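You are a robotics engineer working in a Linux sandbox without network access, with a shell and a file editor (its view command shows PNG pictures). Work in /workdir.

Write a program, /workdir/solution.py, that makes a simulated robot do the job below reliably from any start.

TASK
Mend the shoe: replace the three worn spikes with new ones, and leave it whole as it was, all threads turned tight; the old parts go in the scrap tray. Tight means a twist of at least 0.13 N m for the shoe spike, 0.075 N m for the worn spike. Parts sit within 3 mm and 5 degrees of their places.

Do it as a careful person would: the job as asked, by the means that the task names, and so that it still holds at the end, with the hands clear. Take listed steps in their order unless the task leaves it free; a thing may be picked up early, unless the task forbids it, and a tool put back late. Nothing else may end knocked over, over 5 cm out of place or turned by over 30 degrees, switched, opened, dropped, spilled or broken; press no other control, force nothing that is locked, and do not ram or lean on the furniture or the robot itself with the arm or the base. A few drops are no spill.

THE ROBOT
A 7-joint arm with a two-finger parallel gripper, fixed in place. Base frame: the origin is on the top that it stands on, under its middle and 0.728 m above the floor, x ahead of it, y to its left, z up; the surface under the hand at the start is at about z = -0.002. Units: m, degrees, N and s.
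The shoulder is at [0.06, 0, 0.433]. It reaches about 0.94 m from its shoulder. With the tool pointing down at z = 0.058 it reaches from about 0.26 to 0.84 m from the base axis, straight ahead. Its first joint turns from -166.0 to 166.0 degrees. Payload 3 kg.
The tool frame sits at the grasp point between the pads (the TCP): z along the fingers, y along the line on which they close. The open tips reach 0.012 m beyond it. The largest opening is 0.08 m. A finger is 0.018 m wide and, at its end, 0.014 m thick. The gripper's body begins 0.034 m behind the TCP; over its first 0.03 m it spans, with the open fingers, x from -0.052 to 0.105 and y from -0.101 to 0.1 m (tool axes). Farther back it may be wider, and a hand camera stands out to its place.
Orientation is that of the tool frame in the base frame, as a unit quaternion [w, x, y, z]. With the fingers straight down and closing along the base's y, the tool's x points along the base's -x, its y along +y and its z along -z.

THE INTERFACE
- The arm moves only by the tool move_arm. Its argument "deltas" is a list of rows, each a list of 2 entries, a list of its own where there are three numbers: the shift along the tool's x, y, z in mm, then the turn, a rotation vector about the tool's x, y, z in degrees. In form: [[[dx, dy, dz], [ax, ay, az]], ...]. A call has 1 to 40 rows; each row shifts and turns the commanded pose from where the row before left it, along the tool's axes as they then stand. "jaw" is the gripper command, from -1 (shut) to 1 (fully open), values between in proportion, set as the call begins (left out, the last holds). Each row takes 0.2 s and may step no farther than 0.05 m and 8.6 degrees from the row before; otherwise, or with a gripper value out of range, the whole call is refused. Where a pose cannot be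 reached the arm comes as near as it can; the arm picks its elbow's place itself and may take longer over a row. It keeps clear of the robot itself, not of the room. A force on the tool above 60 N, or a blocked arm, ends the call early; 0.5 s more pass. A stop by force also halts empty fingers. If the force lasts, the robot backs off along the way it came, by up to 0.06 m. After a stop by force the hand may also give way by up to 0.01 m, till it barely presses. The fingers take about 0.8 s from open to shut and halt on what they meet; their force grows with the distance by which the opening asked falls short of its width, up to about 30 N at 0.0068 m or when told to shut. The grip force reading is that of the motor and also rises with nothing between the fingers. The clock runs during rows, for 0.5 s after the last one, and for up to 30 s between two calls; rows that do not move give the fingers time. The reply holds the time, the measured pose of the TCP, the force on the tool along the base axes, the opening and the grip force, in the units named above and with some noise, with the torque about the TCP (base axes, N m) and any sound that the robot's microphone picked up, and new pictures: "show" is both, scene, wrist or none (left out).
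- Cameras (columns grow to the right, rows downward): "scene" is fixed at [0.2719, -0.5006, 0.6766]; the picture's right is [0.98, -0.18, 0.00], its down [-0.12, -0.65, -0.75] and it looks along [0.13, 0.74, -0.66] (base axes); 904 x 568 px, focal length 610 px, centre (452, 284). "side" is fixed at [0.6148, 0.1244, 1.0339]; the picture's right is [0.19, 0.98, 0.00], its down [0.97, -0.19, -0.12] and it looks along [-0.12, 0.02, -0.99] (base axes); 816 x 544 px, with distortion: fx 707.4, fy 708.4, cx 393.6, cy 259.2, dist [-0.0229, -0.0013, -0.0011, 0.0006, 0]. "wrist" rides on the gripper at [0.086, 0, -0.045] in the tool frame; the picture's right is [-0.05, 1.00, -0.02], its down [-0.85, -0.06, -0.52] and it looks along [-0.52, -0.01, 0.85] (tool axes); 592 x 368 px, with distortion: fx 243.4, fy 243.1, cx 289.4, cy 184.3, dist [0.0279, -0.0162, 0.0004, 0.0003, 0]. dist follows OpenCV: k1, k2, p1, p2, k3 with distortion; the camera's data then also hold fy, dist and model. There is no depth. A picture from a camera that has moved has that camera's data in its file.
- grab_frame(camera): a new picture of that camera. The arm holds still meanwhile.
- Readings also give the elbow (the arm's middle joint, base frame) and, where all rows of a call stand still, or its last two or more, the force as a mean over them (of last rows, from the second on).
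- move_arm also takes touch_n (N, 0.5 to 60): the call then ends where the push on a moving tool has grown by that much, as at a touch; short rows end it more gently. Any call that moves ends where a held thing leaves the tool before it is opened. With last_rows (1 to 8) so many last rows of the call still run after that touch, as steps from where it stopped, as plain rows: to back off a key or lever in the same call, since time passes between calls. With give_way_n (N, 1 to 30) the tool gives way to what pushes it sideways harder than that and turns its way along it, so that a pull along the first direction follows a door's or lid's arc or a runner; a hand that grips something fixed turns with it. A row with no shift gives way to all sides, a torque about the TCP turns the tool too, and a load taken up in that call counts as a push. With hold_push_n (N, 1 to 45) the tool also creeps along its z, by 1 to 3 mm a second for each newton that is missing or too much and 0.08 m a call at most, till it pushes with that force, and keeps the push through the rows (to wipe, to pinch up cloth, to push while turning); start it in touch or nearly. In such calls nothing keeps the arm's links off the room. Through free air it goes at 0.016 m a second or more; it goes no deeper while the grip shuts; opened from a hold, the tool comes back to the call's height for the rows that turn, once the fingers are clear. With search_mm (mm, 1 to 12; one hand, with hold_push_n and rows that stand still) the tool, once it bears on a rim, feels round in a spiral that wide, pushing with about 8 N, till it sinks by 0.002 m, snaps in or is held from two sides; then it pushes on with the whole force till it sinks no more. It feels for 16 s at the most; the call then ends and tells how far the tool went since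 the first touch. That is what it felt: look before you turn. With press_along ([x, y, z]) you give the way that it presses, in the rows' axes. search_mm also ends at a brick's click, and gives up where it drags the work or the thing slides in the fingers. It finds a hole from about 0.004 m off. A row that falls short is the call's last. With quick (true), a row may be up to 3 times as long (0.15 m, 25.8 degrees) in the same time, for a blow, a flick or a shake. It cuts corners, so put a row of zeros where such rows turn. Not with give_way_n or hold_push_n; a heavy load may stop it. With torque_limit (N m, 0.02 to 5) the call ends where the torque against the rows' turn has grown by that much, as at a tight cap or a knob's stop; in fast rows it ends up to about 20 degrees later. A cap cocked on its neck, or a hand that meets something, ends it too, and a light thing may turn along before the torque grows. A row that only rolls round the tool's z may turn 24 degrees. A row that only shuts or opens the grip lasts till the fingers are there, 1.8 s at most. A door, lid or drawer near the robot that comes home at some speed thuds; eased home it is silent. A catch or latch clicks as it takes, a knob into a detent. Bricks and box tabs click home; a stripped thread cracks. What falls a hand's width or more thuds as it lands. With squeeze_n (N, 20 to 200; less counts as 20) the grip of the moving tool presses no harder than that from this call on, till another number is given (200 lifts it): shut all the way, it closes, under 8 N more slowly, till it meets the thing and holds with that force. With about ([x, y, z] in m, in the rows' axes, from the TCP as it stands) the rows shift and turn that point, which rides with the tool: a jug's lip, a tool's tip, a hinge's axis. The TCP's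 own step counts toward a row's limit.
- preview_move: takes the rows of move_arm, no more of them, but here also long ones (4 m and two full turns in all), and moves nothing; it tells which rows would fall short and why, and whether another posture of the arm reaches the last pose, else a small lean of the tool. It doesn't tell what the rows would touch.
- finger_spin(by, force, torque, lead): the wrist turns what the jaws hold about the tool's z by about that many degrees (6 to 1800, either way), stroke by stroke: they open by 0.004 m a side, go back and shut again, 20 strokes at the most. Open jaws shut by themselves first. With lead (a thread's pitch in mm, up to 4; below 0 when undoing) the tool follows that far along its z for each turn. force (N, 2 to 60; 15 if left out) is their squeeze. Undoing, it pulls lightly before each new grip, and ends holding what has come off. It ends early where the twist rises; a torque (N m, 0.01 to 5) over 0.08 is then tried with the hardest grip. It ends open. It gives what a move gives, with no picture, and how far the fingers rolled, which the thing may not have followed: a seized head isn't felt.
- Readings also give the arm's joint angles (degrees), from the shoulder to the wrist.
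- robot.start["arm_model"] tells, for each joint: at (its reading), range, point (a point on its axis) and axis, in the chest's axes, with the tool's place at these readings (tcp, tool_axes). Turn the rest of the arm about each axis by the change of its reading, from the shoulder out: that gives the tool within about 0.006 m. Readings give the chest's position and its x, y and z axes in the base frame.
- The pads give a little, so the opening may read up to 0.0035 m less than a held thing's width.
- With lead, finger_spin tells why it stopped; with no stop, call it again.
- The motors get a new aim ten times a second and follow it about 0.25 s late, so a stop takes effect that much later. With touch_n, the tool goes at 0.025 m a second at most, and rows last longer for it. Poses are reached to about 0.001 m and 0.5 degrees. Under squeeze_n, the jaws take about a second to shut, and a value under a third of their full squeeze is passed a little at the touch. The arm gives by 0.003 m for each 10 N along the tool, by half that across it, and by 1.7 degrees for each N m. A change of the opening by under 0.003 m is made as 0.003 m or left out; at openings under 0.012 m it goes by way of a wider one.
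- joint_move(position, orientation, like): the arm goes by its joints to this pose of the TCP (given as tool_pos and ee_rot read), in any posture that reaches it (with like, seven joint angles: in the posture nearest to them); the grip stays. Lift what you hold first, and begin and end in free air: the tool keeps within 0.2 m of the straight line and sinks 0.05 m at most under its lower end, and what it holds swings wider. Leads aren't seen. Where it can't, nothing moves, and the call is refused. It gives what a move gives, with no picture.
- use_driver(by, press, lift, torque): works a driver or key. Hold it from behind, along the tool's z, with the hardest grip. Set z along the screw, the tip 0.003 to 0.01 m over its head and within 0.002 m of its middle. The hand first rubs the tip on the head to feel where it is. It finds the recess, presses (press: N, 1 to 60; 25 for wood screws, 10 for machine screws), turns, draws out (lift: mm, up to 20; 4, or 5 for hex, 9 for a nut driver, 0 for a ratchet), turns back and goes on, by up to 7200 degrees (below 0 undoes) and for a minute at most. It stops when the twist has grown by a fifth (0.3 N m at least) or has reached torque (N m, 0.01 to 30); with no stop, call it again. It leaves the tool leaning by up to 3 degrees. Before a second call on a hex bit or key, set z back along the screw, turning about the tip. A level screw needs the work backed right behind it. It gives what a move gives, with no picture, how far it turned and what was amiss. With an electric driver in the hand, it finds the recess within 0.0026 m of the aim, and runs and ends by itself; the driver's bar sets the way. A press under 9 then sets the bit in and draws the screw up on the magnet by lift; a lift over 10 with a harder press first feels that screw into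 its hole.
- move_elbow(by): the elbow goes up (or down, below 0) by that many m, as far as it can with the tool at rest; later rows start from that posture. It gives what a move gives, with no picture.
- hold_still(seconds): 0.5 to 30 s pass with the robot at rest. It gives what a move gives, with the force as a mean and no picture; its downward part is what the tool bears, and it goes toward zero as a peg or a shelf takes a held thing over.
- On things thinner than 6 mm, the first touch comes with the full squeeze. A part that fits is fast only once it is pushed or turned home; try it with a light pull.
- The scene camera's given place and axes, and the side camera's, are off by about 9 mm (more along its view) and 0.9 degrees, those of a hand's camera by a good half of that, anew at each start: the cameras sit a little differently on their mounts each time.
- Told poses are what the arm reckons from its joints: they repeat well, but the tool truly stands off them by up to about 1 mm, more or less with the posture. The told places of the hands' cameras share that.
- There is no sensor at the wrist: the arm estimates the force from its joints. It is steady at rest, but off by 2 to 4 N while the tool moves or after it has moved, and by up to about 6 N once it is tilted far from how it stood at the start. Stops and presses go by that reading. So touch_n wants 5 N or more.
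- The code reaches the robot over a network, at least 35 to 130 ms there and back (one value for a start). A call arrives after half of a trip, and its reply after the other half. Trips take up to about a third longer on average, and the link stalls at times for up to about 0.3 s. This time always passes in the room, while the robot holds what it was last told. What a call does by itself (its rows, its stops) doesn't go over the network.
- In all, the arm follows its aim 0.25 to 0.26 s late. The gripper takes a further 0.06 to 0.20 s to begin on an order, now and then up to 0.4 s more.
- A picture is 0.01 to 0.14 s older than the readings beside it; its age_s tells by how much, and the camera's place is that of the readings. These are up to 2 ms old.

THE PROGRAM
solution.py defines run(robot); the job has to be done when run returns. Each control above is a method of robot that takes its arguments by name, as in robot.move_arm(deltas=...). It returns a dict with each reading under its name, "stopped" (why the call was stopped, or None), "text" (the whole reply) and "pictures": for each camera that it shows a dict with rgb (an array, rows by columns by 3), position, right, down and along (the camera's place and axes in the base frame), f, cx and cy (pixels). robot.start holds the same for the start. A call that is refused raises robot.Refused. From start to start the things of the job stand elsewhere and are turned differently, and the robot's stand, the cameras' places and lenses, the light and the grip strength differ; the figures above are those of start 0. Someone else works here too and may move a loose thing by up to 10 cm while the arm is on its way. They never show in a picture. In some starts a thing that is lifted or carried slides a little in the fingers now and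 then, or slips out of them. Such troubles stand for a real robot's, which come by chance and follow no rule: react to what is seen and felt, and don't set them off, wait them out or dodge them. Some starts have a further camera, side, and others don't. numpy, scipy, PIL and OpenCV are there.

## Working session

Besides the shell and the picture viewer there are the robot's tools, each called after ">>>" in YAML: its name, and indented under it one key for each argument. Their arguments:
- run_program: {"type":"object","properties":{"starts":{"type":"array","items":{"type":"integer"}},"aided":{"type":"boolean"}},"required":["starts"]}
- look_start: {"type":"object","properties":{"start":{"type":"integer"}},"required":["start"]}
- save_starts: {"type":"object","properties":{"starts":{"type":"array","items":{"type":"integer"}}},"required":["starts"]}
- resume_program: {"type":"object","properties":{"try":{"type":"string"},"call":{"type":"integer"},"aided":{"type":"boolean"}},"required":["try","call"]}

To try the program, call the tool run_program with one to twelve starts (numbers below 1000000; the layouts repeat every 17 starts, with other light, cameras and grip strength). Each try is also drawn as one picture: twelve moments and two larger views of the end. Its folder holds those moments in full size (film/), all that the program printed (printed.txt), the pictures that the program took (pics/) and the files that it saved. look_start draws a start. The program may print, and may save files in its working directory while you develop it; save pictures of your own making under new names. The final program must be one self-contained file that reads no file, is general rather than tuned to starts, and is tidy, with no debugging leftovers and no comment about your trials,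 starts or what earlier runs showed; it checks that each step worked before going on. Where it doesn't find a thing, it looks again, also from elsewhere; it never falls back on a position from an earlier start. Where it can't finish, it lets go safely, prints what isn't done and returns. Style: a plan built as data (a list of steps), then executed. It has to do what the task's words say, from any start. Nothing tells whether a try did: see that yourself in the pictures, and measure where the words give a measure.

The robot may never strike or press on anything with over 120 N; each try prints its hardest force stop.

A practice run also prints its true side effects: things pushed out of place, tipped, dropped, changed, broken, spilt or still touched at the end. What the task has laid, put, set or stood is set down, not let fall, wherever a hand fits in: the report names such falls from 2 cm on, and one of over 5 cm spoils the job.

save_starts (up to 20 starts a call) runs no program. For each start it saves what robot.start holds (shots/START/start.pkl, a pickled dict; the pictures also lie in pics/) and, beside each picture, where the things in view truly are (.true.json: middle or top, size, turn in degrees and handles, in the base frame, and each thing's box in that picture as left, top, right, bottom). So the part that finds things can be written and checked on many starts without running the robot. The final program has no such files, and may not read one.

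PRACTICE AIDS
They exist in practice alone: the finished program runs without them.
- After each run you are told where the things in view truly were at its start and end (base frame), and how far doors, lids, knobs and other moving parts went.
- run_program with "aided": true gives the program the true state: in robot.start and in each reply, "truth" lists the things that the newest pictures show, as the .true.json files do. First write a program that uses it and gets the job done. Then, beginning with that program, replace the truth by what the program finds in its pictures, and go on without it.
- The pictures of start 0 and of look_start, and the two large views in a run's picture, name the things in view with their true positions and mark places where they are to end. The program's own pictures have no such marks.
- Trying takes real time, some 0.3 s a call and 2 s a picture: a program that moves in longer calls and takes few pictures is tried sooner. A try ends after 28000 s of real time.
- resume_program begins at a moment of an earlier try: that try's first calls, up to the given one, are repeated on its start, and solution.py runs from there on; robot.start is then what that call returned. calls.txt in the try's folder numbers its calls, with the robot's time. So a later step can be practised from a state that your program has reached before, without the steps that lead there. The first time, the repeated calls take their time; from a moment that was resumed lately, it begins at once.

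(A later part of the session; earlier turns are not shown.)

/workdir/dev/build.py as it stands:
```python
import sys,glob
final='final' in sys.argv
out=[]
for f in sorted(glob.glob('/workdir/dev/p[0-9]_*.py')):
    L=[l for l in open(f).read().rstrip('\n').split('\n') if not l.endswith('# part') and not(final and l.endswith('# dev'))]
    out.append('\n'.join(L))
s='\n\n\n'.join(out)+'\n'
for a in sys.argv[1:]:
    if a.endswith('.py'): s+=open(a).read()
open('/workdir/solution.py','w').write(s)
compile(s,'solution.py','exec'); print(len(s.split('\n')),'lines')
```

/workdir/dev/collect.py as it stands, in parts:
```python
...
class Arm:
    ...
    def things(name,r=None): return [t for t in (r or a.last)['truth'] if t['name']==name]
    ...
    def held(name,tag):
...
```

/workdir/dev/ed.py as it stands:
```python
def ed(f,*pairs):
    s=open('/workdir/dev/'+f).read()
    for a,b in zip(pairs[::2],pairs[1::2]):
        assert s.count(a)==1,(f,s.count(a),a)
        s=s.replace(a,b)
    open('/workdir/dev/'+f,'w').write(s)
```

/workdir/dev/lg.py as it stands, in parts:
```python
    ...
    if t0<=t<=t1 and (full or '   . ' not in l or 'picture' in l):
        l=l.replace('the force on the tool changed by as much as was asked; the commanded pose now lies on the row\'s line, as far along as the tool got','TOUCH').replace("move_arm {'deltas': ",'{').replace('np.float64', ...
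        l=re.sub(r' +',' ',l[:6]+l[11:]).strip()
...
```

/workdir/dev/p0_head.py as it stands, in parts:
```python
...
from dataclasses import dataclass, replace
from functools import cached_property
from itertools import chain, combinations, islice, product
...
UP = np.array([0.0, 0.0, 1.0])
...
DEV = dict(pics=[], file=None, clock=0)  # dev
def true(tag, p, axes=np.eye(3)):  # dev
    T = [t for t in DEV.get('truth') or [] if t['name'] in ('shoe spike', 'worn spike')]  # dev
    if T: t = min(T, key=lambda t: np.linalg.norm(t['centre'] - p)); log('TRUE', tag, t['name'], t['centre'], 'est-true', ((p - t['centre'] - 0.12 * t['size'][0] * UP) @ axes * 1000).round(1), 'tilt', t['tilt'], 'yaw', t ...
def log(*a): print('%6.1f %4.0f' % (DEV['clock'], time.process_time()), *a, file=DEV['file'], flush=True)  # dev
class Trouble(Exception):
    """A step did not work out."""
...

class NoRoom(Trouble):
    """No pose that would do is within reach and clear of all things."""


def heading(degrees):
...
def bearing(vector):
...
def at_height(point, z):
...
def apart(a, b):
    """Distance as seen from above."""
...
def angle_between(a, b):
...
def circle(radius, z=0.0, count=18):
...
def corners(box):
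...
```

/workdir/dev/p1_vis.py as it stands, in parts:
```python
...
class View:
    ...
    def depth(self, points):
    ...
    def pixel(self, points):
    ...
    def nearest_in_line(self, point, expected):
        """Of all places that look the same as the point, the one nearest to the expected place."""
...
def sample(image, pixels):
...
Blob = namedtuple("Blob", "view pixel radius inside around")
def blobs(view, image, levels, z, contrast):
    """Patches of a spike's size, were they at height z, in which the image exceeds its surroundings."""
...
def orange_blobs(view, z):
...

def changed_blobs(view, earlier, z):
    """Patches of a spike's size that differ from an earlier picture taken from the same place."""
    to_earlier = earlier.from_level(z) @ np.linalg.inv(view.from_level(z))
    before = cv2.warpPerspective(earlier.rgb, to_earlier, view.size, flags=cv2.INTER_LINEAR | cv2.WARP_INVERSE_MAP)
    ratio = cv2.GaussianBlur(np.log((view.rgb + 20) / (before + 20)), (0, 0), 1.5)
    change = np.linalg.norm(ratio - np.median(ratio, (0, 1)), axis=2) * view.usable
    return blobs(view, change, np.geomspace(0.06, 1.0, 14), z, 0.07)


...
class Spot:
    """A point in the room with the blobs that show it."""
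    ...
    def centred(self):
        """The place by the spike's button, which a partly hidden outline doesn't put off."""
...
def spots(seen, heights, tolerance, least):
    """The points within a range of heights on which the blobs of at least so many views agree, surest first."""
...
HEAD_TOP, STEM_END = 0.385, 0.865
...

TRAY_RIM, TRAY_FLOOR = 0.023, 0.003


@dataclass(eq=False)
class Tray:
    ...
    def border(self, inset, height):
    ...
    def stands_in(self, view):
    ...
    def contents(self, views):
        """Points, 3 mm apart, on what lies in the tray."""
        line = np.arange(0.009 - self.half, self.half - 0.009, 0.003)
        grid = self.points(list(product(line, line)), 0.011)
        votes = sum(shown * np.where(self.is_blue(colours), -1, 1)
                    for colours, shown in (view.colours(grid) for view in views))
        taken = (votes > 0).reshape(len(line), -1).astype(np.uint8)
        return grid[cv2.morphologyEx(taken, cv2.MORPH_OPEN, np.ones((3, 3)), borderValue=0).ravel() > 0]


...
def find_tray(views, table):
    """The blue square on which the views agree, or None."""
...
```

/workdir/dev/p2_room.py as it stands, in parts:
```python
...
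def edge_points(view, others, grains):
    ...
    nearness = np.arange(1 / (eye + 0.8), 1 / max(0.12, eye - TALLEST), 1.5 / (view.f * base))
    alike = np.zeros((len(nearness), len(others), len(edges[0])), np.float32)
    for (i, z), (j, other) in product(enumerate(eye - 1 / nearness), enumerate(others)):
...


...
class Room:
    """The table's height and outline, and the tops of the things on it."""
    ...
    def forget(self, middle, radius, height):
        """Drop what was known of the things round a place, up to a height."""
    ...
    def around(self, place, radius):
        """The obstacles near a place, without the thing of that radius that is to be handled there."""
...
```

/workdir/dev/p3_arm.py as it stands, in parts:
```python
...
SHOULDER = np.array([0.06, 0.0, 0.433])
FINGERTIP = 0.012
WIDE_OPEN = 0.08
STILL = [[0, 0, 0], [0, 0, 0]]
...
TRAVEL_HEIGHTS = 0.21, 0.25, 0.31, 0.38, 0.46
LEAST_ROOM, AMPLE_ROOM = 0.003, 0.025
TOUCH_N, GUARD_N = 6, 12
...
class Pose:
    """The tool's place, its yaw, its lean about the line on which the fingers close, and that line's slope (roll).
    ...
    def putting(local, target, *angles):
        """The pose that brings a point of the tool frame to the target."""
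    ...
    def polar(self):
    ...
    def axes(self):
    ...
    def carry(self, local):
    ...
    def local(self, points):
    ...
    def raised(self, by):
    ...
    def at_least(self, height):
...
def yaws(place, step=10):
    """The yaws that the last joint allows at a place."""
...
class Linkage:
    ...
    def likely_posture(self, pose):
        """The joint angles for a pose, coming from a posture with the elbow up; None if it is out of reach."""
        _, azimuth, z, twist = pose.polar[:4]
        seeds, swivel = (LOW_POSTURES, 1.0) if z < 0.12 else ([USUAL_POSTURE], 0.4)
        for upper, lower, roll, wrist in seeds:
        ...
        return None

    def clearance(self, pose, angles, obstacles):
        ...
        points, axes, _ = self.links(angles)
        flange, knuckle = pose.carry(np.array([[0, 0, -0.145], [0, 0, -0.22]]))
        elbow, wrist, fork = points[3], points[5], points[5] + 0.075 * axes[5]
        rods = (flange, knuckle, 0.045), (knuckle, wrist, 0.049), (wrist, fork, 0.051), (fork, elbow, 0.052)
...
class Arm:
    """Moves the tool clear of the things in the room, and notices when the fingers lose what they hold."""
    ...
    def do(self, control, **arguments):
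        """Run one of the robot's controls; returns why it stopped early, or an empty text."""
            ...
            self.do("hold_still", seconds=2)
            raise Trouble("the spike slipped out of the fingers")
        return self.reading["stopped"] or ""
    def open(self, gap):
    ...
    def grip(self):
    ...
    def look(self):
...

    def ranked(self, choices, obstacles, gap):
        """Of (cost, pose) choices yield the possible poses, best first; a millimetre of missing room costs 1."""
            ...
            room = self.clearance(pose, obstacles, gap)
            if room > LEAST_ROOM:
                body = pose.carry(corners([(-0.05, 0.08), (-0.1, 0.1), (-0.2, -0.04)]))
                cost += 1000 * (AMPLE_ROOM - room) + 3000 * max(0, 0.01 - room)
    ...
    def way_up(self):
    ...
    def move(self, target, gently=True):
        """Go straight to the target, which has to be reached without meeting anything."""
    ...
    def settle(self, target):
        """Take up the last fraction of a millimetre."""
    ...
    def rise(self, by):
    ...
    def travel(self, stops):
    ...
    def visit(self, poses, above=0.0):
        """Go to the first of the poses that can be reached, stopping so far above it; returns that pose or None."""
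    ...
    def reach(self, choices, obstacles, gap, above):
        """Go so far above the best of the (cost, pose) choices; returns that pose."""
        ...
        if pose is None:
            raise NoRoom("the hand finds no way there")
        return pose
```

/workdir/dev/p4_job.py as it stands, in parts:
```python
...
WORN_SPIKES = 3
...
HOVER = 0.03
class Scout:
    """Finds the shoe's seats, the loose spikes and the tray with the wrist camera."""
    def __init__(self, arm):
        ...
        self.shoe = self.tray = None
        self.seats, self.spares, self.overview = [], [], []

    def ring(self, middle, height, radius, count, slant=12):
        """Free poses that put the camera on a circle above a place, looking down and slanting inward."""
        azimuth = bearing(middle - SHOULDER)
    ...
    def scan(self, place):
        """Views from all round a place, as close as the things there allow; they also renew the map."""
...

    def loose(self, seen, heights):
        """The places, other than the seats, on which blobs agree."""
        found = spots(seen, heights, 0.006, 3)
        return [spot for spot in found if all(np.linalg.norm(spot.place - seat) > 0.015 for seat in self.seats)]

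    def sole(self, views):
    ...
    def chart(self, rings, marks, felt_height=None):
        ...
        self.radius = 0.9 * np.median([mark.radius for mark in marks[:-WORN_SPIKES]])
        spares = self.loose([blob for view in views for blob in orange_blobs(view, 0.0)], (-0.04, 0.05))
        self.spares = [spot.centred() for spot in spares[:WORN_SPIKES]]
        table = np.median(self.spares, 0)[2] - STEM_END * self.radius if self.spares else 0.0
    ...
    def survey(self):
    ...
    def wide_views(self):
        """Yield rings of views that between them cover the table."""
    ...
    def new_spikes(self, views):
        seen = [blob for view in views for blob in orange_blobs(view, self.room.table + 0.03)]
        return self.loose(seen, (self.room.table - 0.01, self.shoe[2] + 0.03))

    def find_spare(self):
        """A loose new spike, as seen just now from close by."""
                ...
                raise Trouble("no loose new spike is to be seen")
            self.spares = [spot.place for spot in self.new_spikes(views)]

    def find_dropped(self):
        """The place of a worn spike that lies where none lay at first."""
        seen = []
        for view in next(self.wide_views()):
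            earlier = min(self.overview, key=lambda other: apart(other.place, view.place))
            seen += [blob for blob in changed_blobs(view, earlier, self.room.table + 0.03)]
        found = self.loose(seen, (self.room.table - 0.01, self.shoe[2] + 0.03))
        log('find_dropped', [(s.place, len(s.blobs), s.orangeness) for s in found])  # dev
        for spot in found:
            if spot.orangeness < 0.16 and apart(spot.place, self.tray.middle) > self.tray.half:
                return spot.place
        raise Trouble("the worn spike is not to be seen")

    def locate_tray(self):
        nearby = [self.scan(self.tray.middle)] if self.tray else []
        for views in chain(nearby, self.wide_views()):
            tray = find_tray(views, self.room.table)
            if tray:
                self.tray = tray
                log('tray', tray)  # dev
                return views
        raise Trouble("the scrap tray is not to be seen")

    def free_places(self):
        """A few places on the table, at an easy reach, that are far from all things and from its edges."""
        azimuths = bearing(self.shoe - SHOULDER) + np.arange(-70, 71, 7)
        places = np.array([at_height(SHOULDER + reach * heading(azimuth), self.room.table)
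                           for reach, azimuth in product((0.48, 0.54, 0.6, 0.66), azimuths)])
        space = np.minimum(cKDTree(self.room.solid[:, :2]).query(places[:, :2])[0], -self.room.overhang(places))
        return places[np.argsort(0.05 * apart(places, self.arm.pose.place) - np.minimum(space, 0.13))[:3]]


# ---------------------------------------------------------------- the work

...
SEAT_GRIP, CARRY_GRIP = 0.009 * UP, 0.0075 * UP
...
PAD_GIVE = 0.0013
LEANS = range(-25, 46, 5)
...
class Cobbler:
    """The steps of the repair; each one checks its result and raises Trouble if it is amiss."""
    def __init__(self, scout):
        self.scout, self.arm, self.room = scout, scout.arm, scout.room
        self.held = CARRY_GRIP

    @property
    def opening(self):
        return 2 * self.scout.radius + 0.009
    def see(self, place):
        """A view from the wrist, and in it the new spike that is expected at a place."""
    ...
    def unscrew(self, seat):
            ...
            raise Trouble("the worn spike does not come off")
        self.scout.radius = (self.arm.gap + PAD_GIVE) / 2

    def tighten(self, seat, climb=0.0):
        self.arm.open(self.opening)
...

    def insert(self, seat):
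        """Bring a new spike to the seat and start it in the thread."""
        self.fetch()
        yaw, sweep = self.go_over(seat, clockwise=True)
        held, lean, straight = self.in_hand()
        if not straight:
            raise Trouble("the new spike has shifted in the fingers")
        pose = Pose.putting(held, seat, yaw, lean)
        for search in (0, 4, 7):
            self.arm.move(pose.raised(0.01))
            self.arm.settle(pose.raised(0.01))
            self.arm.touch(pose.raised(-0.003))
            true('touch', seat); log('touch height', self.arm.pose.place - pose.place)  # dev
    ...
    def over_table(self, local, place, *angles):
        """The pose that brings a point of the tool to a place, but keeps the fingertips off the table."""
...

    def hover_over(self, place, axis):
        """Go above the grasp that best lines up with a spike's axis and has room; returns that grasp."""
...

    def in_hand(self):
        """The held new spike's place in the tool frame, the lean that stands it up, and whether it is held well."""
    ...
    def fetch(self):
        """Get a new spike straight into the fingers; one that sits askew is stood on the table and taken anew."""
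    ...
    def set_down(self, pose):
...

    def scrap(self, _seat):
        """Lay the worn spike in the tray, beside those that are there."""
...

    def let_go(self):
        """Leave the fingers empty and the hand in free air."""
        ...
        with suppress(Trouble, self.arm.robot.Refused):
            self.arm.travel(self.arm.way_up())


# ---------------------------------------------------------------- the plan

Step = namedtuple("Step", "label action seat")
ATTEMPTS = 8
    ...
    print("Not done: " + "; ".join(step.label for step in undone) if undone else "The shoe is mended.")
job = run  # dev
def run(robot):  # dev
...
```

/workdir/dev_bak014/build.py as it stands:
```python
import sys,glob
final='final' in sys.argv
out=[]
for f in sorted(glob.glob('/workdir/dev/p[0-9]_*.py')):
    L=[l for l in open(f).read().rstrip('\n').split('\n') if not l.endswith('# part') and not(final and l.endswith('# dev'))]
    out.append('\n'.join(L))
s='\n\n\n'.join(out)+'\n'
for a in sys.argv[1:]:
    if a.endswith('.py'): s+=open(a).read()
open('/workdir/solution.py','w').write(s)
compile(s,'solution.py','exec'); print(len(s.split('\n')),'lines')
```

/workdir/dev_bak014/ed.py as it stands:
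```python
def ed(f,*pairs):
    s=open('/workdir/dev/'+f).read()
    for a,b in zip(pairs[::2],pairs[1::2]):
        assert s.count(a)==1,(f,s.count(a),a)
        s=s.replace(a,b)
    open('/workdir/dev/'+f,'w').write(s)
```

View /workdir/view/m.png

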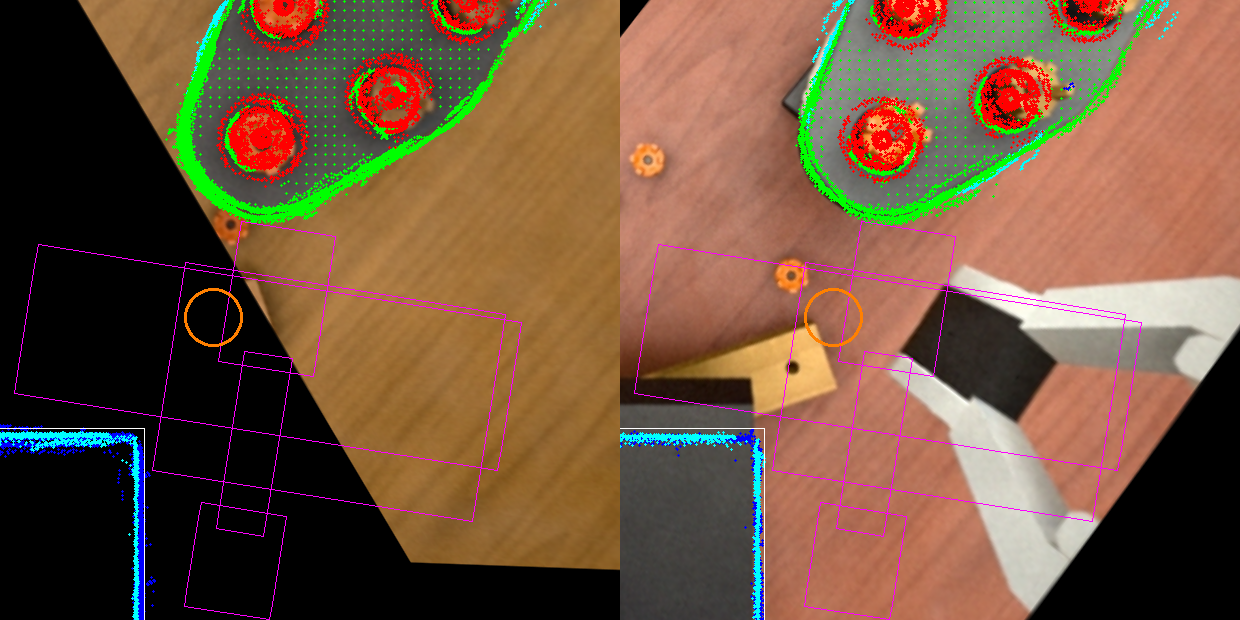

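```bash
cd /workdir/dev; python - <<'E'
from ed import ed
s=open('p4_job.py').read()
a=s.index('    def hover_over('); b=s.index('    def in_hand(')
s=s[:a]+'''    def grasps(self, place, axis, gap):
        """(cost, pose) choices for taking a spike; jaws that are opened wider take it in from one side."""
        aside = (gap - self.opening) / 2
        choices = []
        for yaw, lean, x, y in product(yaws(place, 5), LEANS, (0.0, -0.004, 0.004), {aside, -aside}):
            pose = self.over_table(CARRY_GRIP + [x, y, 0], place, yaw, lean)
            askew = angle_between(-pose.axes[:, 2], axis)
            choices.append((0.5 * askew + 15 * (askew > 7) + 200 * abs(axis @ pose.axes[:, 1]) + 3000 * abs(x), pose))
        return choices

    def hover_over(self, place, axis):
        """Go above the grasp that best lines up with a spike's axis and has room; returns that grasp."""
        obstacles = self.room.around(place, 2.2 * self.scout.radius)
        for least, gap in product((FAIR_ROOM, LEAST_ROOM), (self.opening, WIDE_OPEN)):
            self.arm.open(gap)
            grasp = self.arm.visit(self.arm.ranked(self.grasps(place, axis, gap), obstacles, gap, least), HOVER)
            if grasp:
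                return grasp
        raise Trouble("the spike lies where the hand can't get at it")

    def close_on(self, grasp, place):
        self.arm.move(grasp.raised(HOVER / 2))
        self.arm.move(grasp)
        self.arm.settle(grasp)
        self.arm.grip()
        self.held = self.arm.pose.local(place) * [1, 0, 1]
        self.room.forget(place, 2 * self.scout.radius, min(place[2] + 0.015, self.room.table + 0.03))
        self.arm.move(grasp.raised(HOVER))

    def take_new(self):
        spot, axis = self.scout.find_spare(), UP
        true('spare', spot.place); true('centred', spot.centred())  # dev
        self.scout.spares.append(spot.place)
        for _ in range(3):
            grasp = self.hover_over(spot.place, axis)
            view, fit = self.see(spot.place)
            if angle_between(fit.axis, axis) < 14:
                break
            axis = -UP if fit.axis[2] < -0.9 else fit.axis
        expected = spot.centred() if axis is UP else spot.place
        place = view.nearest_in_line(fit.place, expected)
        if np.linalg.norm(place - expected) > 0.005:
            raise Trouble("the new spike has moved")
        self.close_on(self.over_table(grasp.local(spot.place), place, grasp.yaw, grasp.lean), place)
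        self.scout.spares.pop()

'''+s[b:]
a=s.index('    def scrap('); b=s.index('    def let_go(')
s=s[:a]+'''    def lay_in_tray(self):
        """Set the held spike down in the tray, beside those that are there."""
        self.arm.rise(HOVER)
        tray, scrap, radius = self.scout.tray, self.scout.scrap, self.scout.radius
        middle = tray.middle + (TRAY_FLOOR + STEM_END * radius) * UP
        places = [place for place in middle + np.vstack([0 * UP, circle(2 * radius + 0.006, count=12)])
                  if np.all(apart(scrap, place) > radius + 0.001)]
        choices = [(0.5 * abs(lean), Pose.putting(SEAT_GRIP, place, yaw, lean))
                   for place in places for yaw, lean in product(yaws(place, 15), (0, -12, 12, -24, 24))]
        obstacles = np.vstack([self.room.around(middle, 1.5 * tray.half), tray.border(0.003, TRAY_RIM), scrap])
        pose = self.arm.reach(choices, obstacles, self.opening, HOVER)
        if not tray.stands_in(self.arm.look()):
            self.scout.look_into_tray()
            raise Trouble("the scrap tray has moved")
        self.set_down(pose)

    def scrap(self):
        """Get the worn spike into the tray, even if it was lost on the way."""
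        for _ in range(3):
            if self.arm.carrying:
                self.lay_in_tray()
            if self.scout.look_into_tray() > self.scrap_before + 0.4:
                return
            place = self.scout.find_dropped()
            self.close_on(self.hover_over(place, UP), place)
        raise Trouble("the worn spike does not stay in the tray")

'''+s[b:]
a=s.index('    def find_dropped('); b=s.index('    def free_places(')
s=s[:a]+'''    def find_dropped(self):
        """The place of a worn spike that lies where none lay at first."""
        seen = []
        for view in next(self.wide_views()):
            earlier = min(self.overview, key=lambda other: apart(other.place, view.place))
            for z in (self.room.table, self.shoe[2] - self.radius):
                seen += new_blobs(view, earlier, z)
        found = self.loose(seen, self.seats)
        log('find_dropped', [(s.place, len(s.blobs), s.orangeness) for s in found])  # dev
        for spot in found:
            if spot.orangeness < 0.16 and apart(spot.place, self.tray.middle) > self.tray.half:
                close = [Blob(view, view.pixel(spot.place), view.f * self.radius / view.depth(spot.place), None, None)
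                         for view in self.scan(spot.place)]
                true('dropped', spot.place); true('centred', Spot(spot.place, close).centred())  # dev
                return Spot(spot.place, close).centred()
        raise Trouble("the worn spike is not to be seen")

    def look_into_tray(self):
        """Place the tray and its contents anew; returns about how many spikes lie in it."""
        nearby = [self.scan(self.tray.middle)] if self.tray else []
        for views in chain(nearby, self.wide_views()):
            tray = find_tray(views, self.room.table)
            if tray:
                self.tray, self.scrap = tray, tray.contents(views)
                log('tray', tray.middle, round(tray.half, 4), round(tray.turn), 'holds', round(self.scrapped, 2))  # dev
                return self.scrapped
        raise Trouble("the scrap tray is not to be seen")

    @property
    def scrapped(self):
        return len(self.scrap) * TRAY_GRID ** 2 / (np.pi * self.radius ** 2)

'''+s[b:]
a=s.index('Step = namedtuple('); b=s.index('job = run  # dev')
s=s[:a]+'''Step = namedtuple("Step", "label action needs", defaults=[None])
ATTEMPTS = 8


def make_plan(scout, cobbler):
    """The steps of the job in their order; a step is left out if the one that it needs has failed."""
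    find_tray_step = Step("find the scrap tray", scout.look_into_tray)
    plan = [find_tray_step]
    for number, seat in enumerate(scout.seats[-WORN_SPIKES:], 1):
        remove = Step(f"unscrew worn spike {number}", partial(cobbler.unscrew, seat), find_tray_step)
        scrap = Step(f"lay worn spike {number} in the scrap tray", cobbler.scrap, remove)
        insert = Step(f"start new spike {number} in its thread", partial(cobbler.insert, seat), remove)
        tighten = Step(f"turn new spike {number} tight", partial(cobbler.screw_home, seat), insert)
        plan += [remove, scrap, insert, tighten]
    for number, seat in enumerate(scout.seats[:-WORN_SPIKES], 1):
        plan.append(Step(f"make sure that sound spike {number} is tight", partial(cobbler.tighten, seat)))
    return plan


def attempt(robot, step):
    """Try a step until it works; tells whether it did."""
    for _ in range(ATTEMPTS):
        try:
            log('STEP', step.label)  # dev
            step.action()
            return True
        except (Trouble, robot.Refused) as trouble:
            log('TROUBLE', step.label, trouble); DEV['troubles'] = DEV.get('troubles', 0) + 1  # dev
            if DEV['file']: continue  # dev
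            print(f"{step.label}: {trouble}")
    return False


def run(robot):
    cameras = [picture["position"] for name, picture in robot.start["pictures"].items() if name != "wrist"]
    scout = Scout(Arm(robot, Room(cameras)))
    cobbler = Cobbler(scout)
    DEV['scout'] = scout  # dev
    if not attempt(robot, Step("look the work over", scout.survey)):
        cobbler.let_go()
        print("Not done: no spike was replaced.")
        return
    undone = []
    for step in make_plan(scout, cobbler):
        if step.needs in undone or not attempt(robot, step):
            undone.append(step)
            cobbler.let_go()
    cobbler.let_go()
    print("Not done: " + "; ".join(step.label for step in undone) if undone else "The shoe is mended.")
'''+s[b:]
open('p4_job.py','w').write(s)
ed('p4_job.py',
'''        self.seats, self.spares, self.overview = [], [], []
''','''        self.seats, self.spares, self.overview = [], [], []
        self.vacant = None
        self.scrap = np.empty((0, 3))
''',
'''    def loose(self, seen, heights):
        """The places, other than the seats, on which blobs agree."""
        found = spots(seen, heights, 0.006, 3)
        return [spot for spot in found if all(np.linalg.norm(spot.place - seat) > 0.015 for seat in self.seats)]
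''','''    def loose(self, seen, seats):
        """The places, other than the given seats, on which blobs agree."""
        found = spots(seen, (self.room.table - 0.01, self.shoe[2] + 0.03), 0.006, 3)
        return [spot for spot in found if all(np.linalg.norm(spot.place - seat) > 0.015 for seat in seats)]
''',
'''        spares = self.loose([blob for view in views for blob in orange_blobs(view, 0.0)], (-0.04, 0.05))
''','''        spares = spots([blob for view in views for blob in orange_blobs(view, 0.0)], (-0.04, 0.05), 0.006, 3)
''',
'''        return self.loose(seen, (self.room.table - 0.01, self.shoe[2] + 0.03))

    def find_spare''','''        return self.loose(seen, [seat for seat in self.seats if seat is not self.vacant])

    def find_spare''',
'''            self.spares = [spot.place for spot in self.new_spikes(views)]
''','''            self.spares = sorted((spot.place for spot in self.new_spikes(views)[:WORN_SPIKES]), key=lambda p: -p[2])
''',
'''        self.held = CARRY_GRIP

''','''        self.held = CARRY_GRIP
        self.scrap_before = 0.0

''',
'''        self.scout.radius = (self.arm.gap + PAD_GIVE) / 2
''','''        self.scout.radius = (self.arm.gap + PAD_GIVE) / 2
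        self.scout.vacant, self.scrap_before = seat, self.scout.scrapped
''',
'''    def insert(self, seat):
        """Bring a new spike to the seat and start it in the thread."""
        self.fetch()
        yaw,''','''    def insert(self, seat):
        """Bring a new spike to the seat and start it in the thread."""
        try:
            self.fetch()
            self.start_thread(seat)
        except Slipped:
            self.scout.spares.clear()
            raise
        self.scout.vacant = None

    def start_thread(self, seat):
        yaw,''',
'''            self.arm.travel(self.arm.way_up())
''','''            self.arm.travel(self.arm.way_up())
            self.arm.travel([self.arm.pose.at_least(TRAVEL_HEIGHTS[2])])
''')
ed('p0_head.py','''class NoRoom(Trouble):
    """No pose that would do is within reach and clear of all things."""
''','''class Slipped(Trouble):
    """The fingers lost what they held."""
''','from functools import cached_property','from functools import cached_property, partial')
ed('p3_arm.py','raise NoRoom(','raise Trouble(','raise Trouble("the spike slipped','raise Slipped("the spike slipped',
'LEAST_ROOM, AMPLE_ROOM = 0.003, 0.025','LEAST_ROOM, FAIR_ROOM, AMPLE_ROOM = 0.001, 0.007, 0.025',
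'def ranked(self, choices, obstacles, gap):','def ranked(self, choices, obstacles, gap, least=LEAST_ROOM):',
'            if room > LEAST_ROOM:\n','            if room > least:\n',
'''        _, azimuth, z, twist = pose.polar[:4]
''','''        if np.linalg.norm(pose.carry(KNUCKLE) - SHOULDER) > KNUCKLE_REACH:
            return None
        _, azimuth, z, twist = pose.polar[:4]
''',
'''        flange, knuckle = pose.carry(np.array([[0, 0, -0.145], [0, 0, -0.22]]))
''','''        flange, knuckle = pose.carry(FLANGE), pose.carry(KNUCKLE)
''',
'''FINGERTIP = 0.012
''','''FLANGE, KNUCKLE = -0.145 * UP, -0.22 * UP
KNUCKLE_REACH = 0.81
FINGERTIP = 0.012
''')
ed('p1_vis.py','TRAY_RIM, TRAY_FLOOR = 0.023, 0.003\n','TRAY_RIM, TRAY_FLOOR = 0.023, 0.003\nTRAY_GRID = 0.003\n',
'"""Points, 3 mm apart, on what lies in the tray."""','"""A grid of points on what lies in the tray."""',
'self.half - 0.009, 0.003)','self.half - 0.009, TRAY_GRID)',
'''def changed_blobs(view, earlier, z):
    """Patches of a spike's size that differ from an earlier picture taken from the same place."""''','''def new_blobs(view, earlier, z):
    """Patches of a spike's size, were they at height z, that an earlier picture from the same place lacks."""''',
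'''    return blobs(view, change, np.geomspace(0.06, 1.0, 14), z, 0.07)
''','''
    def contrast(rgb, blob):
        return np.log(sample(rgb, blob.pixel + blob.radius * corners([np.linspace(-1.2, 1.2, 13)] * 2)) + 20).std(0).sum()

    return [blob for blob in blobs(view, change, np.geomspace(0.06, 1.0, 14), z, 0.07)
            if contrast(view.rgb, blob) > contrast(before, blob)]
''')
E
grep -n "forget" -A3 p2_room.py | head; cat > x_drop.py <<'E'
def job(robot):
    cameras = [picture["position"] for name, picture in robot.start["pictures"].items() if name != "wrist"]
    scout = Scout(Arm(robot, Room(cameras))); c = Cobbler(scout); DEV['scout'] = scout; arm = scout.arm
    rng = np.random.default_rng(int(abs(cameras[0][0]) * 1e5))
    scout.survey(); scout.look_into_tray()
    def drop():
        for _ in range(20):
            p = at_height(scout.shoe + rng.uniform(0.03, 0.2) * heading(rng.uniform(0, 360)), scout.room.table + 0.21)
            if 0.36 < apart(p, SHOULDER) < 0.68 and arm.visit([Pose(p, bearing(p - SHOULDER) + 25, rng.uniform(-20, 20))]): break
        arm.open(c.opening); arm.do('hold_still', seconds=3); log('DROP at', arm.pose.place)
    c.unscrew(scout.seats[-1]); arm.rise(HOVER)
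    def regain():
        p = scout.find_dropped(); c.close_on(c.hover_over(p, UP), p)
    global ATTEMPTS; ATTEMPTS = 2
    for i in range(2):
        drop(); DEV['troubles'] = 0
        if not attempt(robot, Step('regain worn', regain)): break
    if arm.carrying: attempt(robot, Step('scrap', c.scrap))
    ATTEMPTS = 3
    c.fetch()
    while DEV['clock'] < 1000:
        drop(); DEV['troubles'] = 0
        known = list(scout.spares) if 'known' not in DEV else DEV['known']; DEV['known'] = known
        found = [s.place for s in scout.new_spikes(next(scout.wide_views())) if all(apart(s.place, k) > 0.01 for k in known)]
        log('found', found); scout.spares = found
        if not found or not attempt(robot, Step('regain new', c.fetch)): break
    c.let_go()
E
python build.py x_drop.py
```

```text
86:    def forget(self, middle, radius, height):
87-        """Drop what was known of the things round a place, up to a height."""
88-        self.tops = self.tops[(apart(self.tops, middle) > radius) | (self.tops[:, 2] > height)]
89-
1543 lines
```

```bash
cd /workdir/dev; python - <<'E'
from ed import ed
ed('p4_job.py','''        self.room.forget(place, 2 * self.scout.radius, min(place[2] + 0.015, self.room.table + 0.03))
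''','')
E
python build.py x_drop.py
```

```text
1542 lines
```

>>> run_program:
  starts: [1,3,9,11,12,15]
  aided: true

```text
start 1: the program ran to its end; ended at 477 s after 316 calls; force stops 0; side effects: none; picture: runs/017_start1/film.png
truly, at the start (base frame, m): shoe spike middle [0.331, -0.208, -0.001], turned -14.0 degrees; shoe spike middle [0.616, -0.195, 0.152], turned -50.0 degrees; shoe spike middle [0.553, -0.309, -0.001], turned -73.0 degrees; shoe spike middle [0.581, -0.151, 0.152], turned -50.0 degrees; shoe spike middle [0.843, -0.069, -0.001], turned 154.0 degrees; shoe spike middle [0.493, -0.043, 0.152], turned -50.0 degrees; shoe spike middle [0.534, -0.008, 0.152], turned -50.0 degrees; worn spike middle [0.673, -0.215, 0.152], turned -50.0 degrees; worn spike middle [0.626, -0.113, 0.152], turned -50.0 degrees; worn spike middle [0.664, -0.155, 0.152], turned -50.0 degrees; spike scrap top [0.404, 0.135, -0.004], turned -34.0 degrees
truly, at the end (base frame, m): shoe spike middle [0.331, -0.208, -0.001], turned -14.0 degrees; shoe spike middle [0.616, -0.195, 0.152], turned -50.0 degrees; shoe spike middle [0.553, -0.309, -0.001], turned -73.0 degrees; shoe spike middle [0.581, -0.151, 0.152], turned -50.0 degrees; shoe spike middle [0.88, -0.113, -0.001], turned 123.0 degrees; shoe spike middle [0.493, -0.043, 0.152], turned -50.0 degrees; shoe spike middle [0.534, -0.008, 0.152], turned -50.0 degrees; worn spike middle [0.402, 0.137, 0.004], turned -81.0 degrees; worn spike middle [0.626, -0.113, 0.152], turned -50.0 degrees; worn spike middle [0.664, -0.155, 0.152], turned -50.0 degrees; spike scrap top [0.404, 0.135, -0.004], turned -34.0 degrees; spike block middle [0.755, -0.369, -0.001], turned 67.0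 degrees; masking tape middle [1.137, -0.245, 0.004], turned -108.0 degrees
n_path>.Trouble: the new spike is not where it was expected

clock 477 cpu 122 real 581 pics 65

start 3: the program ran to its end; ended at 1305 s after 943 calls; force stops 0; side effects: spike worn1 was dropped, not set down; picture: runs/017_start3/film.png
truly, at the start (base frame, m): shoe spike middle [0.559, 0.289, 0.138], turned 6.0 degrees; shoe spike middle [0.443, 0.083, 0.003], turned -72.0 degrees; shoe spike middle [0.511, 0.312, 0.138], turned 6.0 degrees; shoe spike middle [0.705, 0.421, 0.003], turned -147.0 degrees; shoe spike middle [0.461, 0.305, 0.138], turned 6.0 degrees; shoe spike middle [0.511, 0.491, 0.003], turned 95.0 degrees; shoe spike middle [0.338, 0.289, 0.138], turned 6.0 degrees; worn spike middle [0.517, 0.257, 0.138], turned 6.0 degrees; worn spike middle [0.467, 0.253, 0.138], turned 6.0 degrees; worn spike middle [0.343, 0.242, 0.138], turned 6.0 degrees; spike scrap top [0.172, 0.314, 0.0], turned -30.0 degrees
truly, at the end (base frame, m): shoe spike middle [0.559, 0.289, 0.138], turned 6.0 degrees; shoe spike middle [0.107, 0.567, 0.003], turned -158.0 degrees; shoe spike middle [0.511, 0.312, 0.138], turned 6.0 degrees; shoe spike middle [0.705, 0.421, 0.003], turned -147.0 degrees; shoe spike middle [0.461, 0.305, 0.138], turned 6.0 degrees; shoe spike middle [0.418, -0.017, 0.003], turned 24.0 degrees; shoe spike middle [0.338, 0.289, 0.138], turned 6.0 degrees; worn spike middle [0.67, 0.639, 0.003], turned 42.0 degrees; worn spike middle [0.467, 0.253, 0.138], turned 6.0 degrees; worn spike middle [0.343, 0.242, 0.138], turned 6.0 degrees; spike scrap top [0.172, 0.314, 0.0], turned -30.0 degrees
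clock 1305 cpu 272 real 1304 pics 177

start 9: the program ran to its end; ended at 490 s after 320 calls; force stops 0; side effects: none; picture: runs/017_start9/film.png
truly, at the start (base frame, m): shoe spike middle [0.228, 0.308, 0.14], turned -131.0 degrees; shoe spike middle [0.237, 0.362, 0.14], turned -131.0 degrees; shoe spike middle [0.281, 0.325, 0.14], turned -131.0 degrees; shoe spike middle [0.272, 0.4, 0.14], turned -131.0 degrees; shoe spike middle [0.295, 0.221, 0.001], turned -165.0 degrees; shoe spike middle [0.081, 0.409, 0.001], turned 96.0 degrees; shoe spike middle [0.404, 0.36, 0.001], turned -178.0 degrees; worn spike middle [0.313, 0.365, 0.14], turned -131.0 degrees; worn spike middle [0.356, 0.495, 0.14], turned -131.0 degrees; worn spike middle [0.394, 0.463, 0.14], turned -131.0 degrees; spike scrap top [0.539, 0.604, -0.003], turned -144.0 degrees
truly, at the end (base frame, m): shoe spike middle [0.228, 0.308, 0.14], turned -131.0 degrees; shoe spike middle [0.237, 0.362, 0.14], turned -131.0 degrees; shoe spike middle [0.281, 0.325, 0.14], turned -131.0 degrees; shoe spike middle [0.272, 0.4, 0.14], turned -131.0 degrees; shoe spike middle [0.295, 0.221, 0.001], turned -165.0 degrees; shoe spike middle [0.123, 0.47, 0.005], turned 146.0 degrees; shoe spike middle [0.404, 0.36, 0.001], turned -178.0 degrees; worn spike middle [0.313, 0.365, 0.14], turned -131.0 degrees; worn spike middle [0.539, 0.605, 0.005], turned -11.0 degrees; worn spike middle [0.394, 0.463, 0.14], turned -131.0 degrees; spike scrap top [0.539, 0.604, -0.003], turned -144.0 degrees; spike block middle [0.148, 0.161, 0.0], turned 96.0 degrees
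n_path>.Trouble: the new spike is not where it was expected

clock 490 cpu 141 real 606 pics 67

start 11: the program ran to its end; ended at 1190 s after 842 calls; force stops 0; side effects: spike worn7 was dropped, not set down; picture: runs/017_start11/film.png
truly, at the start (base frame, m): shoe spike middle [0.467, 0.404, 0.152], turned 2.0 degrees; shoe spike middle [0.417, 0.37, 0.152], turned 2.0 degrees; shoe spike middle [0.729, 0.318, -0.001], turned 7.0 degrees; shoe spike middle [0.361, 0.37, 0.152], turned 2.0 degrees; shoe spike middle [0.672, 0.42, -0.001], turned -58.0 degrees; shoe spike middle [0.684, 0.514, -0.001], turned -59.0 degrees; shoe spike middle [0.219, 0.421, 0.152], turned 2.0 degrees; worn spike middle [0.358, 0.429, 0.152], turned 2.0 degrees; worn spike middle [0.414, 0.433, 0.152], turned 2.0 degrees; worn spike middle [0.221, 0.367, 0.152], turned 2.0 degrees; spike scrap top [0.036, 0.465, -0.004], turned 14.0 degrees; scrap tray middle [0.036, 0.465, 0.004], turned 14.0 degrees
truly, at the end (base frame, m): shoe spike middle [0.467, 0.404, 0.152], turned 2.0 degrees; shoe spike middle [0.417, 0.37, 0.152], turned 2.0 degrees; shoe spike middle [0.729, 0.318, -0.001], turned 7.0 degrees; shoe spike middle [0.361, 0.37, 0.152], turned 2.0 degrees; shoe spike middle [0.145, 0.592, -0.001], turned -149.0 degrees; shoe spike middle [0.684, 0.514, -0.001], turned -59.0 degrees; shoe spike middle [0.219, 0.421, 0.152], turned 2.0 degrees; worn spike middle [0.358, 0.429, 0.152], turned 2.0 degrees; worn spike middle [0.414, 0.433, 0.152], turned 2.0 degrees; worn spike middle [0.332, 0.416, 0.011], turned -88.0 degrees; spike scrap top [0.036, 0.465, -0.004], turned 14.0 degrees; scrap tray middle [0.036, 0.465, 0.004], turned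 14.0 degrees
clock 1190 cpu 262 real 1218 pics 158

start 12: the program ran to its end; ended at 1043 s after 821 calls; force stops 0; side effects: spike worn1 was dropped, not set down; picture: runs/017_start12/film.png
truly, at the start (base frame, m): shoe spike middle [0.739, 0.375, 0.004], turned 114.0 degrees; shoe spike middle [0.455, 0.289, 0.141], turned -2.0 degrees; shoe spike middle [0.516, 0.173, 0.004], turned 105.0 degrees; shoe spike middle [0.405, 0.293, 0.141], turned -2.0 degrees; shoe spike middle [0.406, 0.346, 0.141], turned -2.0 degrees; shoe spike middle [0.279, 0.3, 0.141], turned -2.0 degrees; shoe spike middle [0.74, 0.216, 0.004], turned -129.0 degrees; worn spike middle [0.503, 0.316, 0.141], turned -2.0 degrees; worn spike middle [0.457, 0.346, 0.141], turned -2.0 degrees; worn spike middle [0.281, 0.348, 0.141], turned -2.0 degrees; spike scrap top [0.35, 0.149, 0.001], turned -71.0 degrees; scrap tray middle [0.35, 0.149, 0.008], turned -71.0 degrees; spike block middle [0.663, 0.259, 0.004], turned 90.0 degrees
truly, at the end (base frame, m): shoe spike middle [0.739, 0.375, 0.004], turned 114.0 degrees; shoe spike middle [0.455, 0.289, 0.141], turned -2.0 degrees; shoe spike middle [0.656, -0.058, 0.004], turned -60.0 degrees; shoe spike middle [0.405, 0.293, 0.141], turned -2.0 degrees; shoe spike middle [0.406, 0.346, 0.141], turned -2.0 degrees; shoe spike middle [0.279, 0.3, 0.141], turned -2.0 degrees; shoe spike middle [0.74, 0.216, 0.004], turned -129.0 degrees; worn spike middle [0.468, 0.38, 0.01], turned -148.0 degrees; worn spike middle [0.457, 0.346, 0.141], turned -2.0 degrees; worn spike middle [0.281, 0.348, 0.141], turned -2.0 degrees; spike scrap top [0.35, 0.149, 0.001], turned -71.0 degrees; spike block middle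 [0.663, 0.259, 0.004], turned 90.0 degrees
clock 1043 cpu 195 real 1026 pics 167

start 15: the program ran to its end; ended at 884 s after 632 calls; force stops 0; side effects: spike worn7 was dropped, not set down; picture: runs/017_start15/film.png
truly, at the start (base frame, m): shoe spike middle [0.466, 0.228, 0.13], turned -5.0 degrees; shoe spike middle [0.614, 0.29, 0.004], turned 137.0 degrees; shoe spike middle [0.397, 0.103, 0.004], turned -128.0 degrees; shoe spike middle [0.376, 0.212, 0.13], turned -5.0 degrees; shoe spike middle [0.646, 0.147, 0.004], turned -140.0 degrees; shoe spike middle [0.261, 0.225, 0.13], turned -5.0 degrees; shoe spike middle [0.265, 0.269, 0.13], turned -5.0 degrees; worn spike middle [0.38, 0.26, 0.13], turned -5.0 degrees; worn spike middle [0.421, 0.206, 0.13], turned -5.0 degrees; worn spike middle [0.426, 0.258, 0.13], turned -5.0 degrees; spike scrap top [0.279, 0.106, 0.001], turned -104.0 degrees; scrap tray middle [0.279, 0.106, 0.008], turned -104.0 degrees; spike block middle [0.613, 0.337, 0.02], turned 157.0 degrees; lid middle [-0.044, 0.564, 0.166], turned 44.0 degrees
truly, at the end (base frame, m): shoe spike middle [0.466, 0.228, 0.13], turned -5.0 degrees; shoe spike middle [0.614, 0.29, 0.004], turned 137.0 degrees; shoe spike middle [0.161, 0.529, 0.004], turned 60.0 degrees; shoe spike middle [0.376, 0.212, 0.13], turned -5.0 degrees; shoe spike middle [0.646, 0.147, 0.004], turned -140.0 degrees; shoe spike middle [0.261, 0.225, 0.13], turned -5.0 degrees; shoe spike middle [0.265, 0.269, 0.13], turned -5.0 degrees; worn spike middle [0.38, 0.26, 0.13], turned -5.0 degrees; worn spike middle [0.421, 0.206, 0.13], turned -5.0 degrees; worn spike middle [0.343, 0.3, 0.009], turned 25.0 degrees; spike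 scrap top [0.279, 0.106, 0.001], turned -104.0 degrees; lid middle [-0.044, 0.564, 0.166], turned 44.0 degrees; air freshener can middle [-0.044, 0.564, 0.084], turned 44.0 degrees
clock 884 cpu 205 real 951 pics 126
```

```bash
cd /workdir/dev; cat > sm.py <<'E'
import sys,re,glob
# sm.py RUN regex [t0 t1] : compact filtered log
for f in sorted(glob.glob(f'/workdir/runs/{sys.argv[1]}/log.txt')):
    print('==',f.split('/')[-2]); t0,t1=map(float,sys.argv[3:5]) if len(sys.argv)>3 else (0,1e9)
    for l in open(f):
        try: t=float(l[:6])
        except: continue
        if t0<=t<=t1 and re.search(sys.argv[2],l):
            l=l[:4]+l[11:]
            for a,b in (('np.float64',''),('np.float32',''),('array',''),('shoe spike','S'),('worn spike','W'),("'",''),('TRUE ',''),('est-true','e'),('the force on the tool changed by as much as was asked','TOUCH'),('move_arm {deltas: ','{')): l=l.replace(a,b)
            l=re.sub(r'(\d\.\d{3})\d+',r'\1',l); l=re.sub(r'; the commanded.*','',l); l=re.sub(r'[(),]',' ',l); l=re.sub(r' +',' ',l).replace('[ ','[').replace(' ]',']')
            print(l.strip()[:200])
E
python sm.py '017_*' 'DROP|find_dropped|TRUE dropped|TROUBLE|holds' 0 500
```

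```text
== 017_start1
156 tray [0.403 0.135 -0.008] 0.062 -34 holds 0.0
238 DROP at [0.681 -0.018 0.201]
262 find_dropped [[0.720 0.002 -0.012] 6 0.130]
318 DROP at [0.504 0.025 0.201]
343 find_dropped [[0.498 0.015 0.141] 6 0.089 [0.498 -0.039 0.139] 3 0.220 [0.627 -0.116 0.136] 3 0.108 [0.843 -0.070 0.006] 3 0.260]
369 dropped W [0.496 0.021 0.151] e [2. -5.1 -12.4] tilt 180 yaw -114.0 0.026
432 tray [0.403 0.135 -0.008] 0.062 -34 holds 1.21
== 017_start11
167 tray [0.035 0.465 -0.008] 0.063 14 holds 0.0
228 DROP at [0.328 0.456 0.201]
252 find_dropped [[0.418 0.432 0.120] 4 0.050 [0.422 0.366 0.12] 3 0.024]
277 dropped W [0.414 0.433 0.152] e [4.5 -0.2 -34.3] tilt 0 yaw 2.0 0.026
294 TROUBLE regain worn the spike lies where the hand cant get at it
321 find_dropped [[0.211 0.422 0.135] 5 0.240 [0.420 0.436 0.122] 5 0.072 [0.392 0.358 0.047] 3 0.206 [0.412 0.346 0.081] 3 0.239 [0.342 0.452 0.119] 3 0.000 [0.185 0.438 0.092] 3 0.115 [0.738 0.316 -
346 dropped W [0.414 0.433 0.152] e [6.3 3.1 -32.8] tilt 0 yaw 2.0 0.026
363 TROUBLE regain worn the spike lies where the hand cant get at it
425 DROP at [0.401 0.419 0.201]
== 017_start12
152 tray [0.349 0.148 -0.002] 0.055 19 holds 0.0
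235 DROP at [0.303 0.335 0.207]
258 find_dropped [[0.303 0.340 0.124] 8 0.040 [0.408 0.343 0.122] 3 0.219]
277 dropped W [0.304 0.34 0.141] e [-0.1 0.5 -19.5] tilt 0 yaw 55.0 0.023
291 TROUBLE regain worn the spike lies where the hand cant get at it
315 find_dropped [[0.305 0.339 0.127] 8 0.052 [0.459 0.280 0.006] 3 0.027]
333 dropped W [0.304 0.34 0.141] e [1.2 -0.4 -16.5] tilt 0 yaw 55.0 0.023
354 DROP at [0.481 0.431 0.208]
378 find_dropped [[0.453 0.282 0.124] 3 0.232 [0.389 0.301 0.158] 3 0.039 [0.252 0.364 0.080] 3 0.034]
395 dropped S [0.405 0.293 0.141] e [-15.3 8.2 14.8] tilt 0 yaw -2.0 0.023
411 TROUBLE regain worn the fingers closed on nothing
434 find_dropped [[0.462 0.287 0.123] 3 0.172 [0.411 0.286 0.130] 3 0.167]
434 TROUBLE regain worn the W is not to be seen
== 017_start15
159 tray [0.279 0.106 -0.001] 0.051 -14 holds 0.0
239 DROP at [0.500 0.225 0.209]
263 find_dropped [[0.584 0.275 -0.01] 5 0.088]
288 dropped W [0.585 0.274 0.004] e [-0.1 1.9 -16.5] tilt 180 yaw 14.0 0.021
313 DROP at [0.346 0.307 0.208]
338 find_dropped [[0.347 0.296 0.000] 3 0.078 [0.229 0.217 -0.007] 3 -0.024]
365 dropped W [0.343 0.3 0.009] e [4.2 -3.9 -10.7] tilt 148 yaw 25.0 0.021
384 TROUBLE regain worn the spike lies where the hand cant get at it
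411 find_dropped [[0.344 0.298 0.004] 3 0.079]
440 dropped W [0.343 0.3 0.009] e [1.2 -1.5 -6.8] tilt 148 yaw 25.0 0.021
460 TROUBLE regain worn the spike lies where the hand cant get at it
== 017_start3
165 tray [0.171 0.314 -0.003] 0.055 -30 holds 0.0
259 DROP at [0.517 0.345 0.206]
284 find_dropped [[0.669 0.638 -0.000] 4 0.122 [0.465 0.305 0.107] 3 0.014 [0.635 0.282 -0.004] 3 0.128]
304 dropped W [0.67 0.639 0.003] e [-0.3 -0.1 -6.6] tilt 0 yaw 42.0 0.023
319 TROUBLE regain worn the spike lies where the hand cant get at it
345 find_dropped [[0.670 0.640 -0.004] 4 0.123 [0.497 0.331 0.066] 3 0.131 [0.557 0.293 0.119] 3 0.244 [0.511 0.490 0.008] 3 0.273 [0.397 0.427 0.119] 3 0.155 [0.455 0.308 0.123] 3 0.241]
367 dropped W [0.67 0.639 0.003] e [0.4 1.8 -9.8] tilt 0 yaw 42.0 0.023
381 TROUBLE regain worn the spike lies where the hand cant get at it
438 DROP at [0.348 0.282 0.206]
== 017_start9
177 tray [0.539 0.605 -0.006] 0.056 36 holds 0.0
259 DROP at [0.358 0.454 0.203]
284 find_dropped [[0.358 0.456 0.132] 5 0.065 [0.275 0.326 0.115] 4 0.189 [0.221 0.304 0.159] 3 0.180 [0.146 0.160 0.003] 3 0.108 [0.638 0.037 0.025] 3 0.021 [0.213 0.357 0.104] 3 0.016]
311 dropped W [0.358 0.457 0.14] e [0.2 -0.5 -9.8] tilt 28 yaw -97.0 0.023
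333 DROP at [0.188 0.391 0.203]
359 find_dropped [[0.098 0.653 -0.007] 6 0.111 [0.237 0.358 0.124] 4 0.192 [0.043 0.103 0.168] 3 -0.007]
394 dropped W [0.096 0.655 0.001] e [2.3 -2. -10.9] tilt 180 yaw 71.0 0.023
450 tray [0.538 0.605 -0.006] 0.056 36 holds 1.09
```

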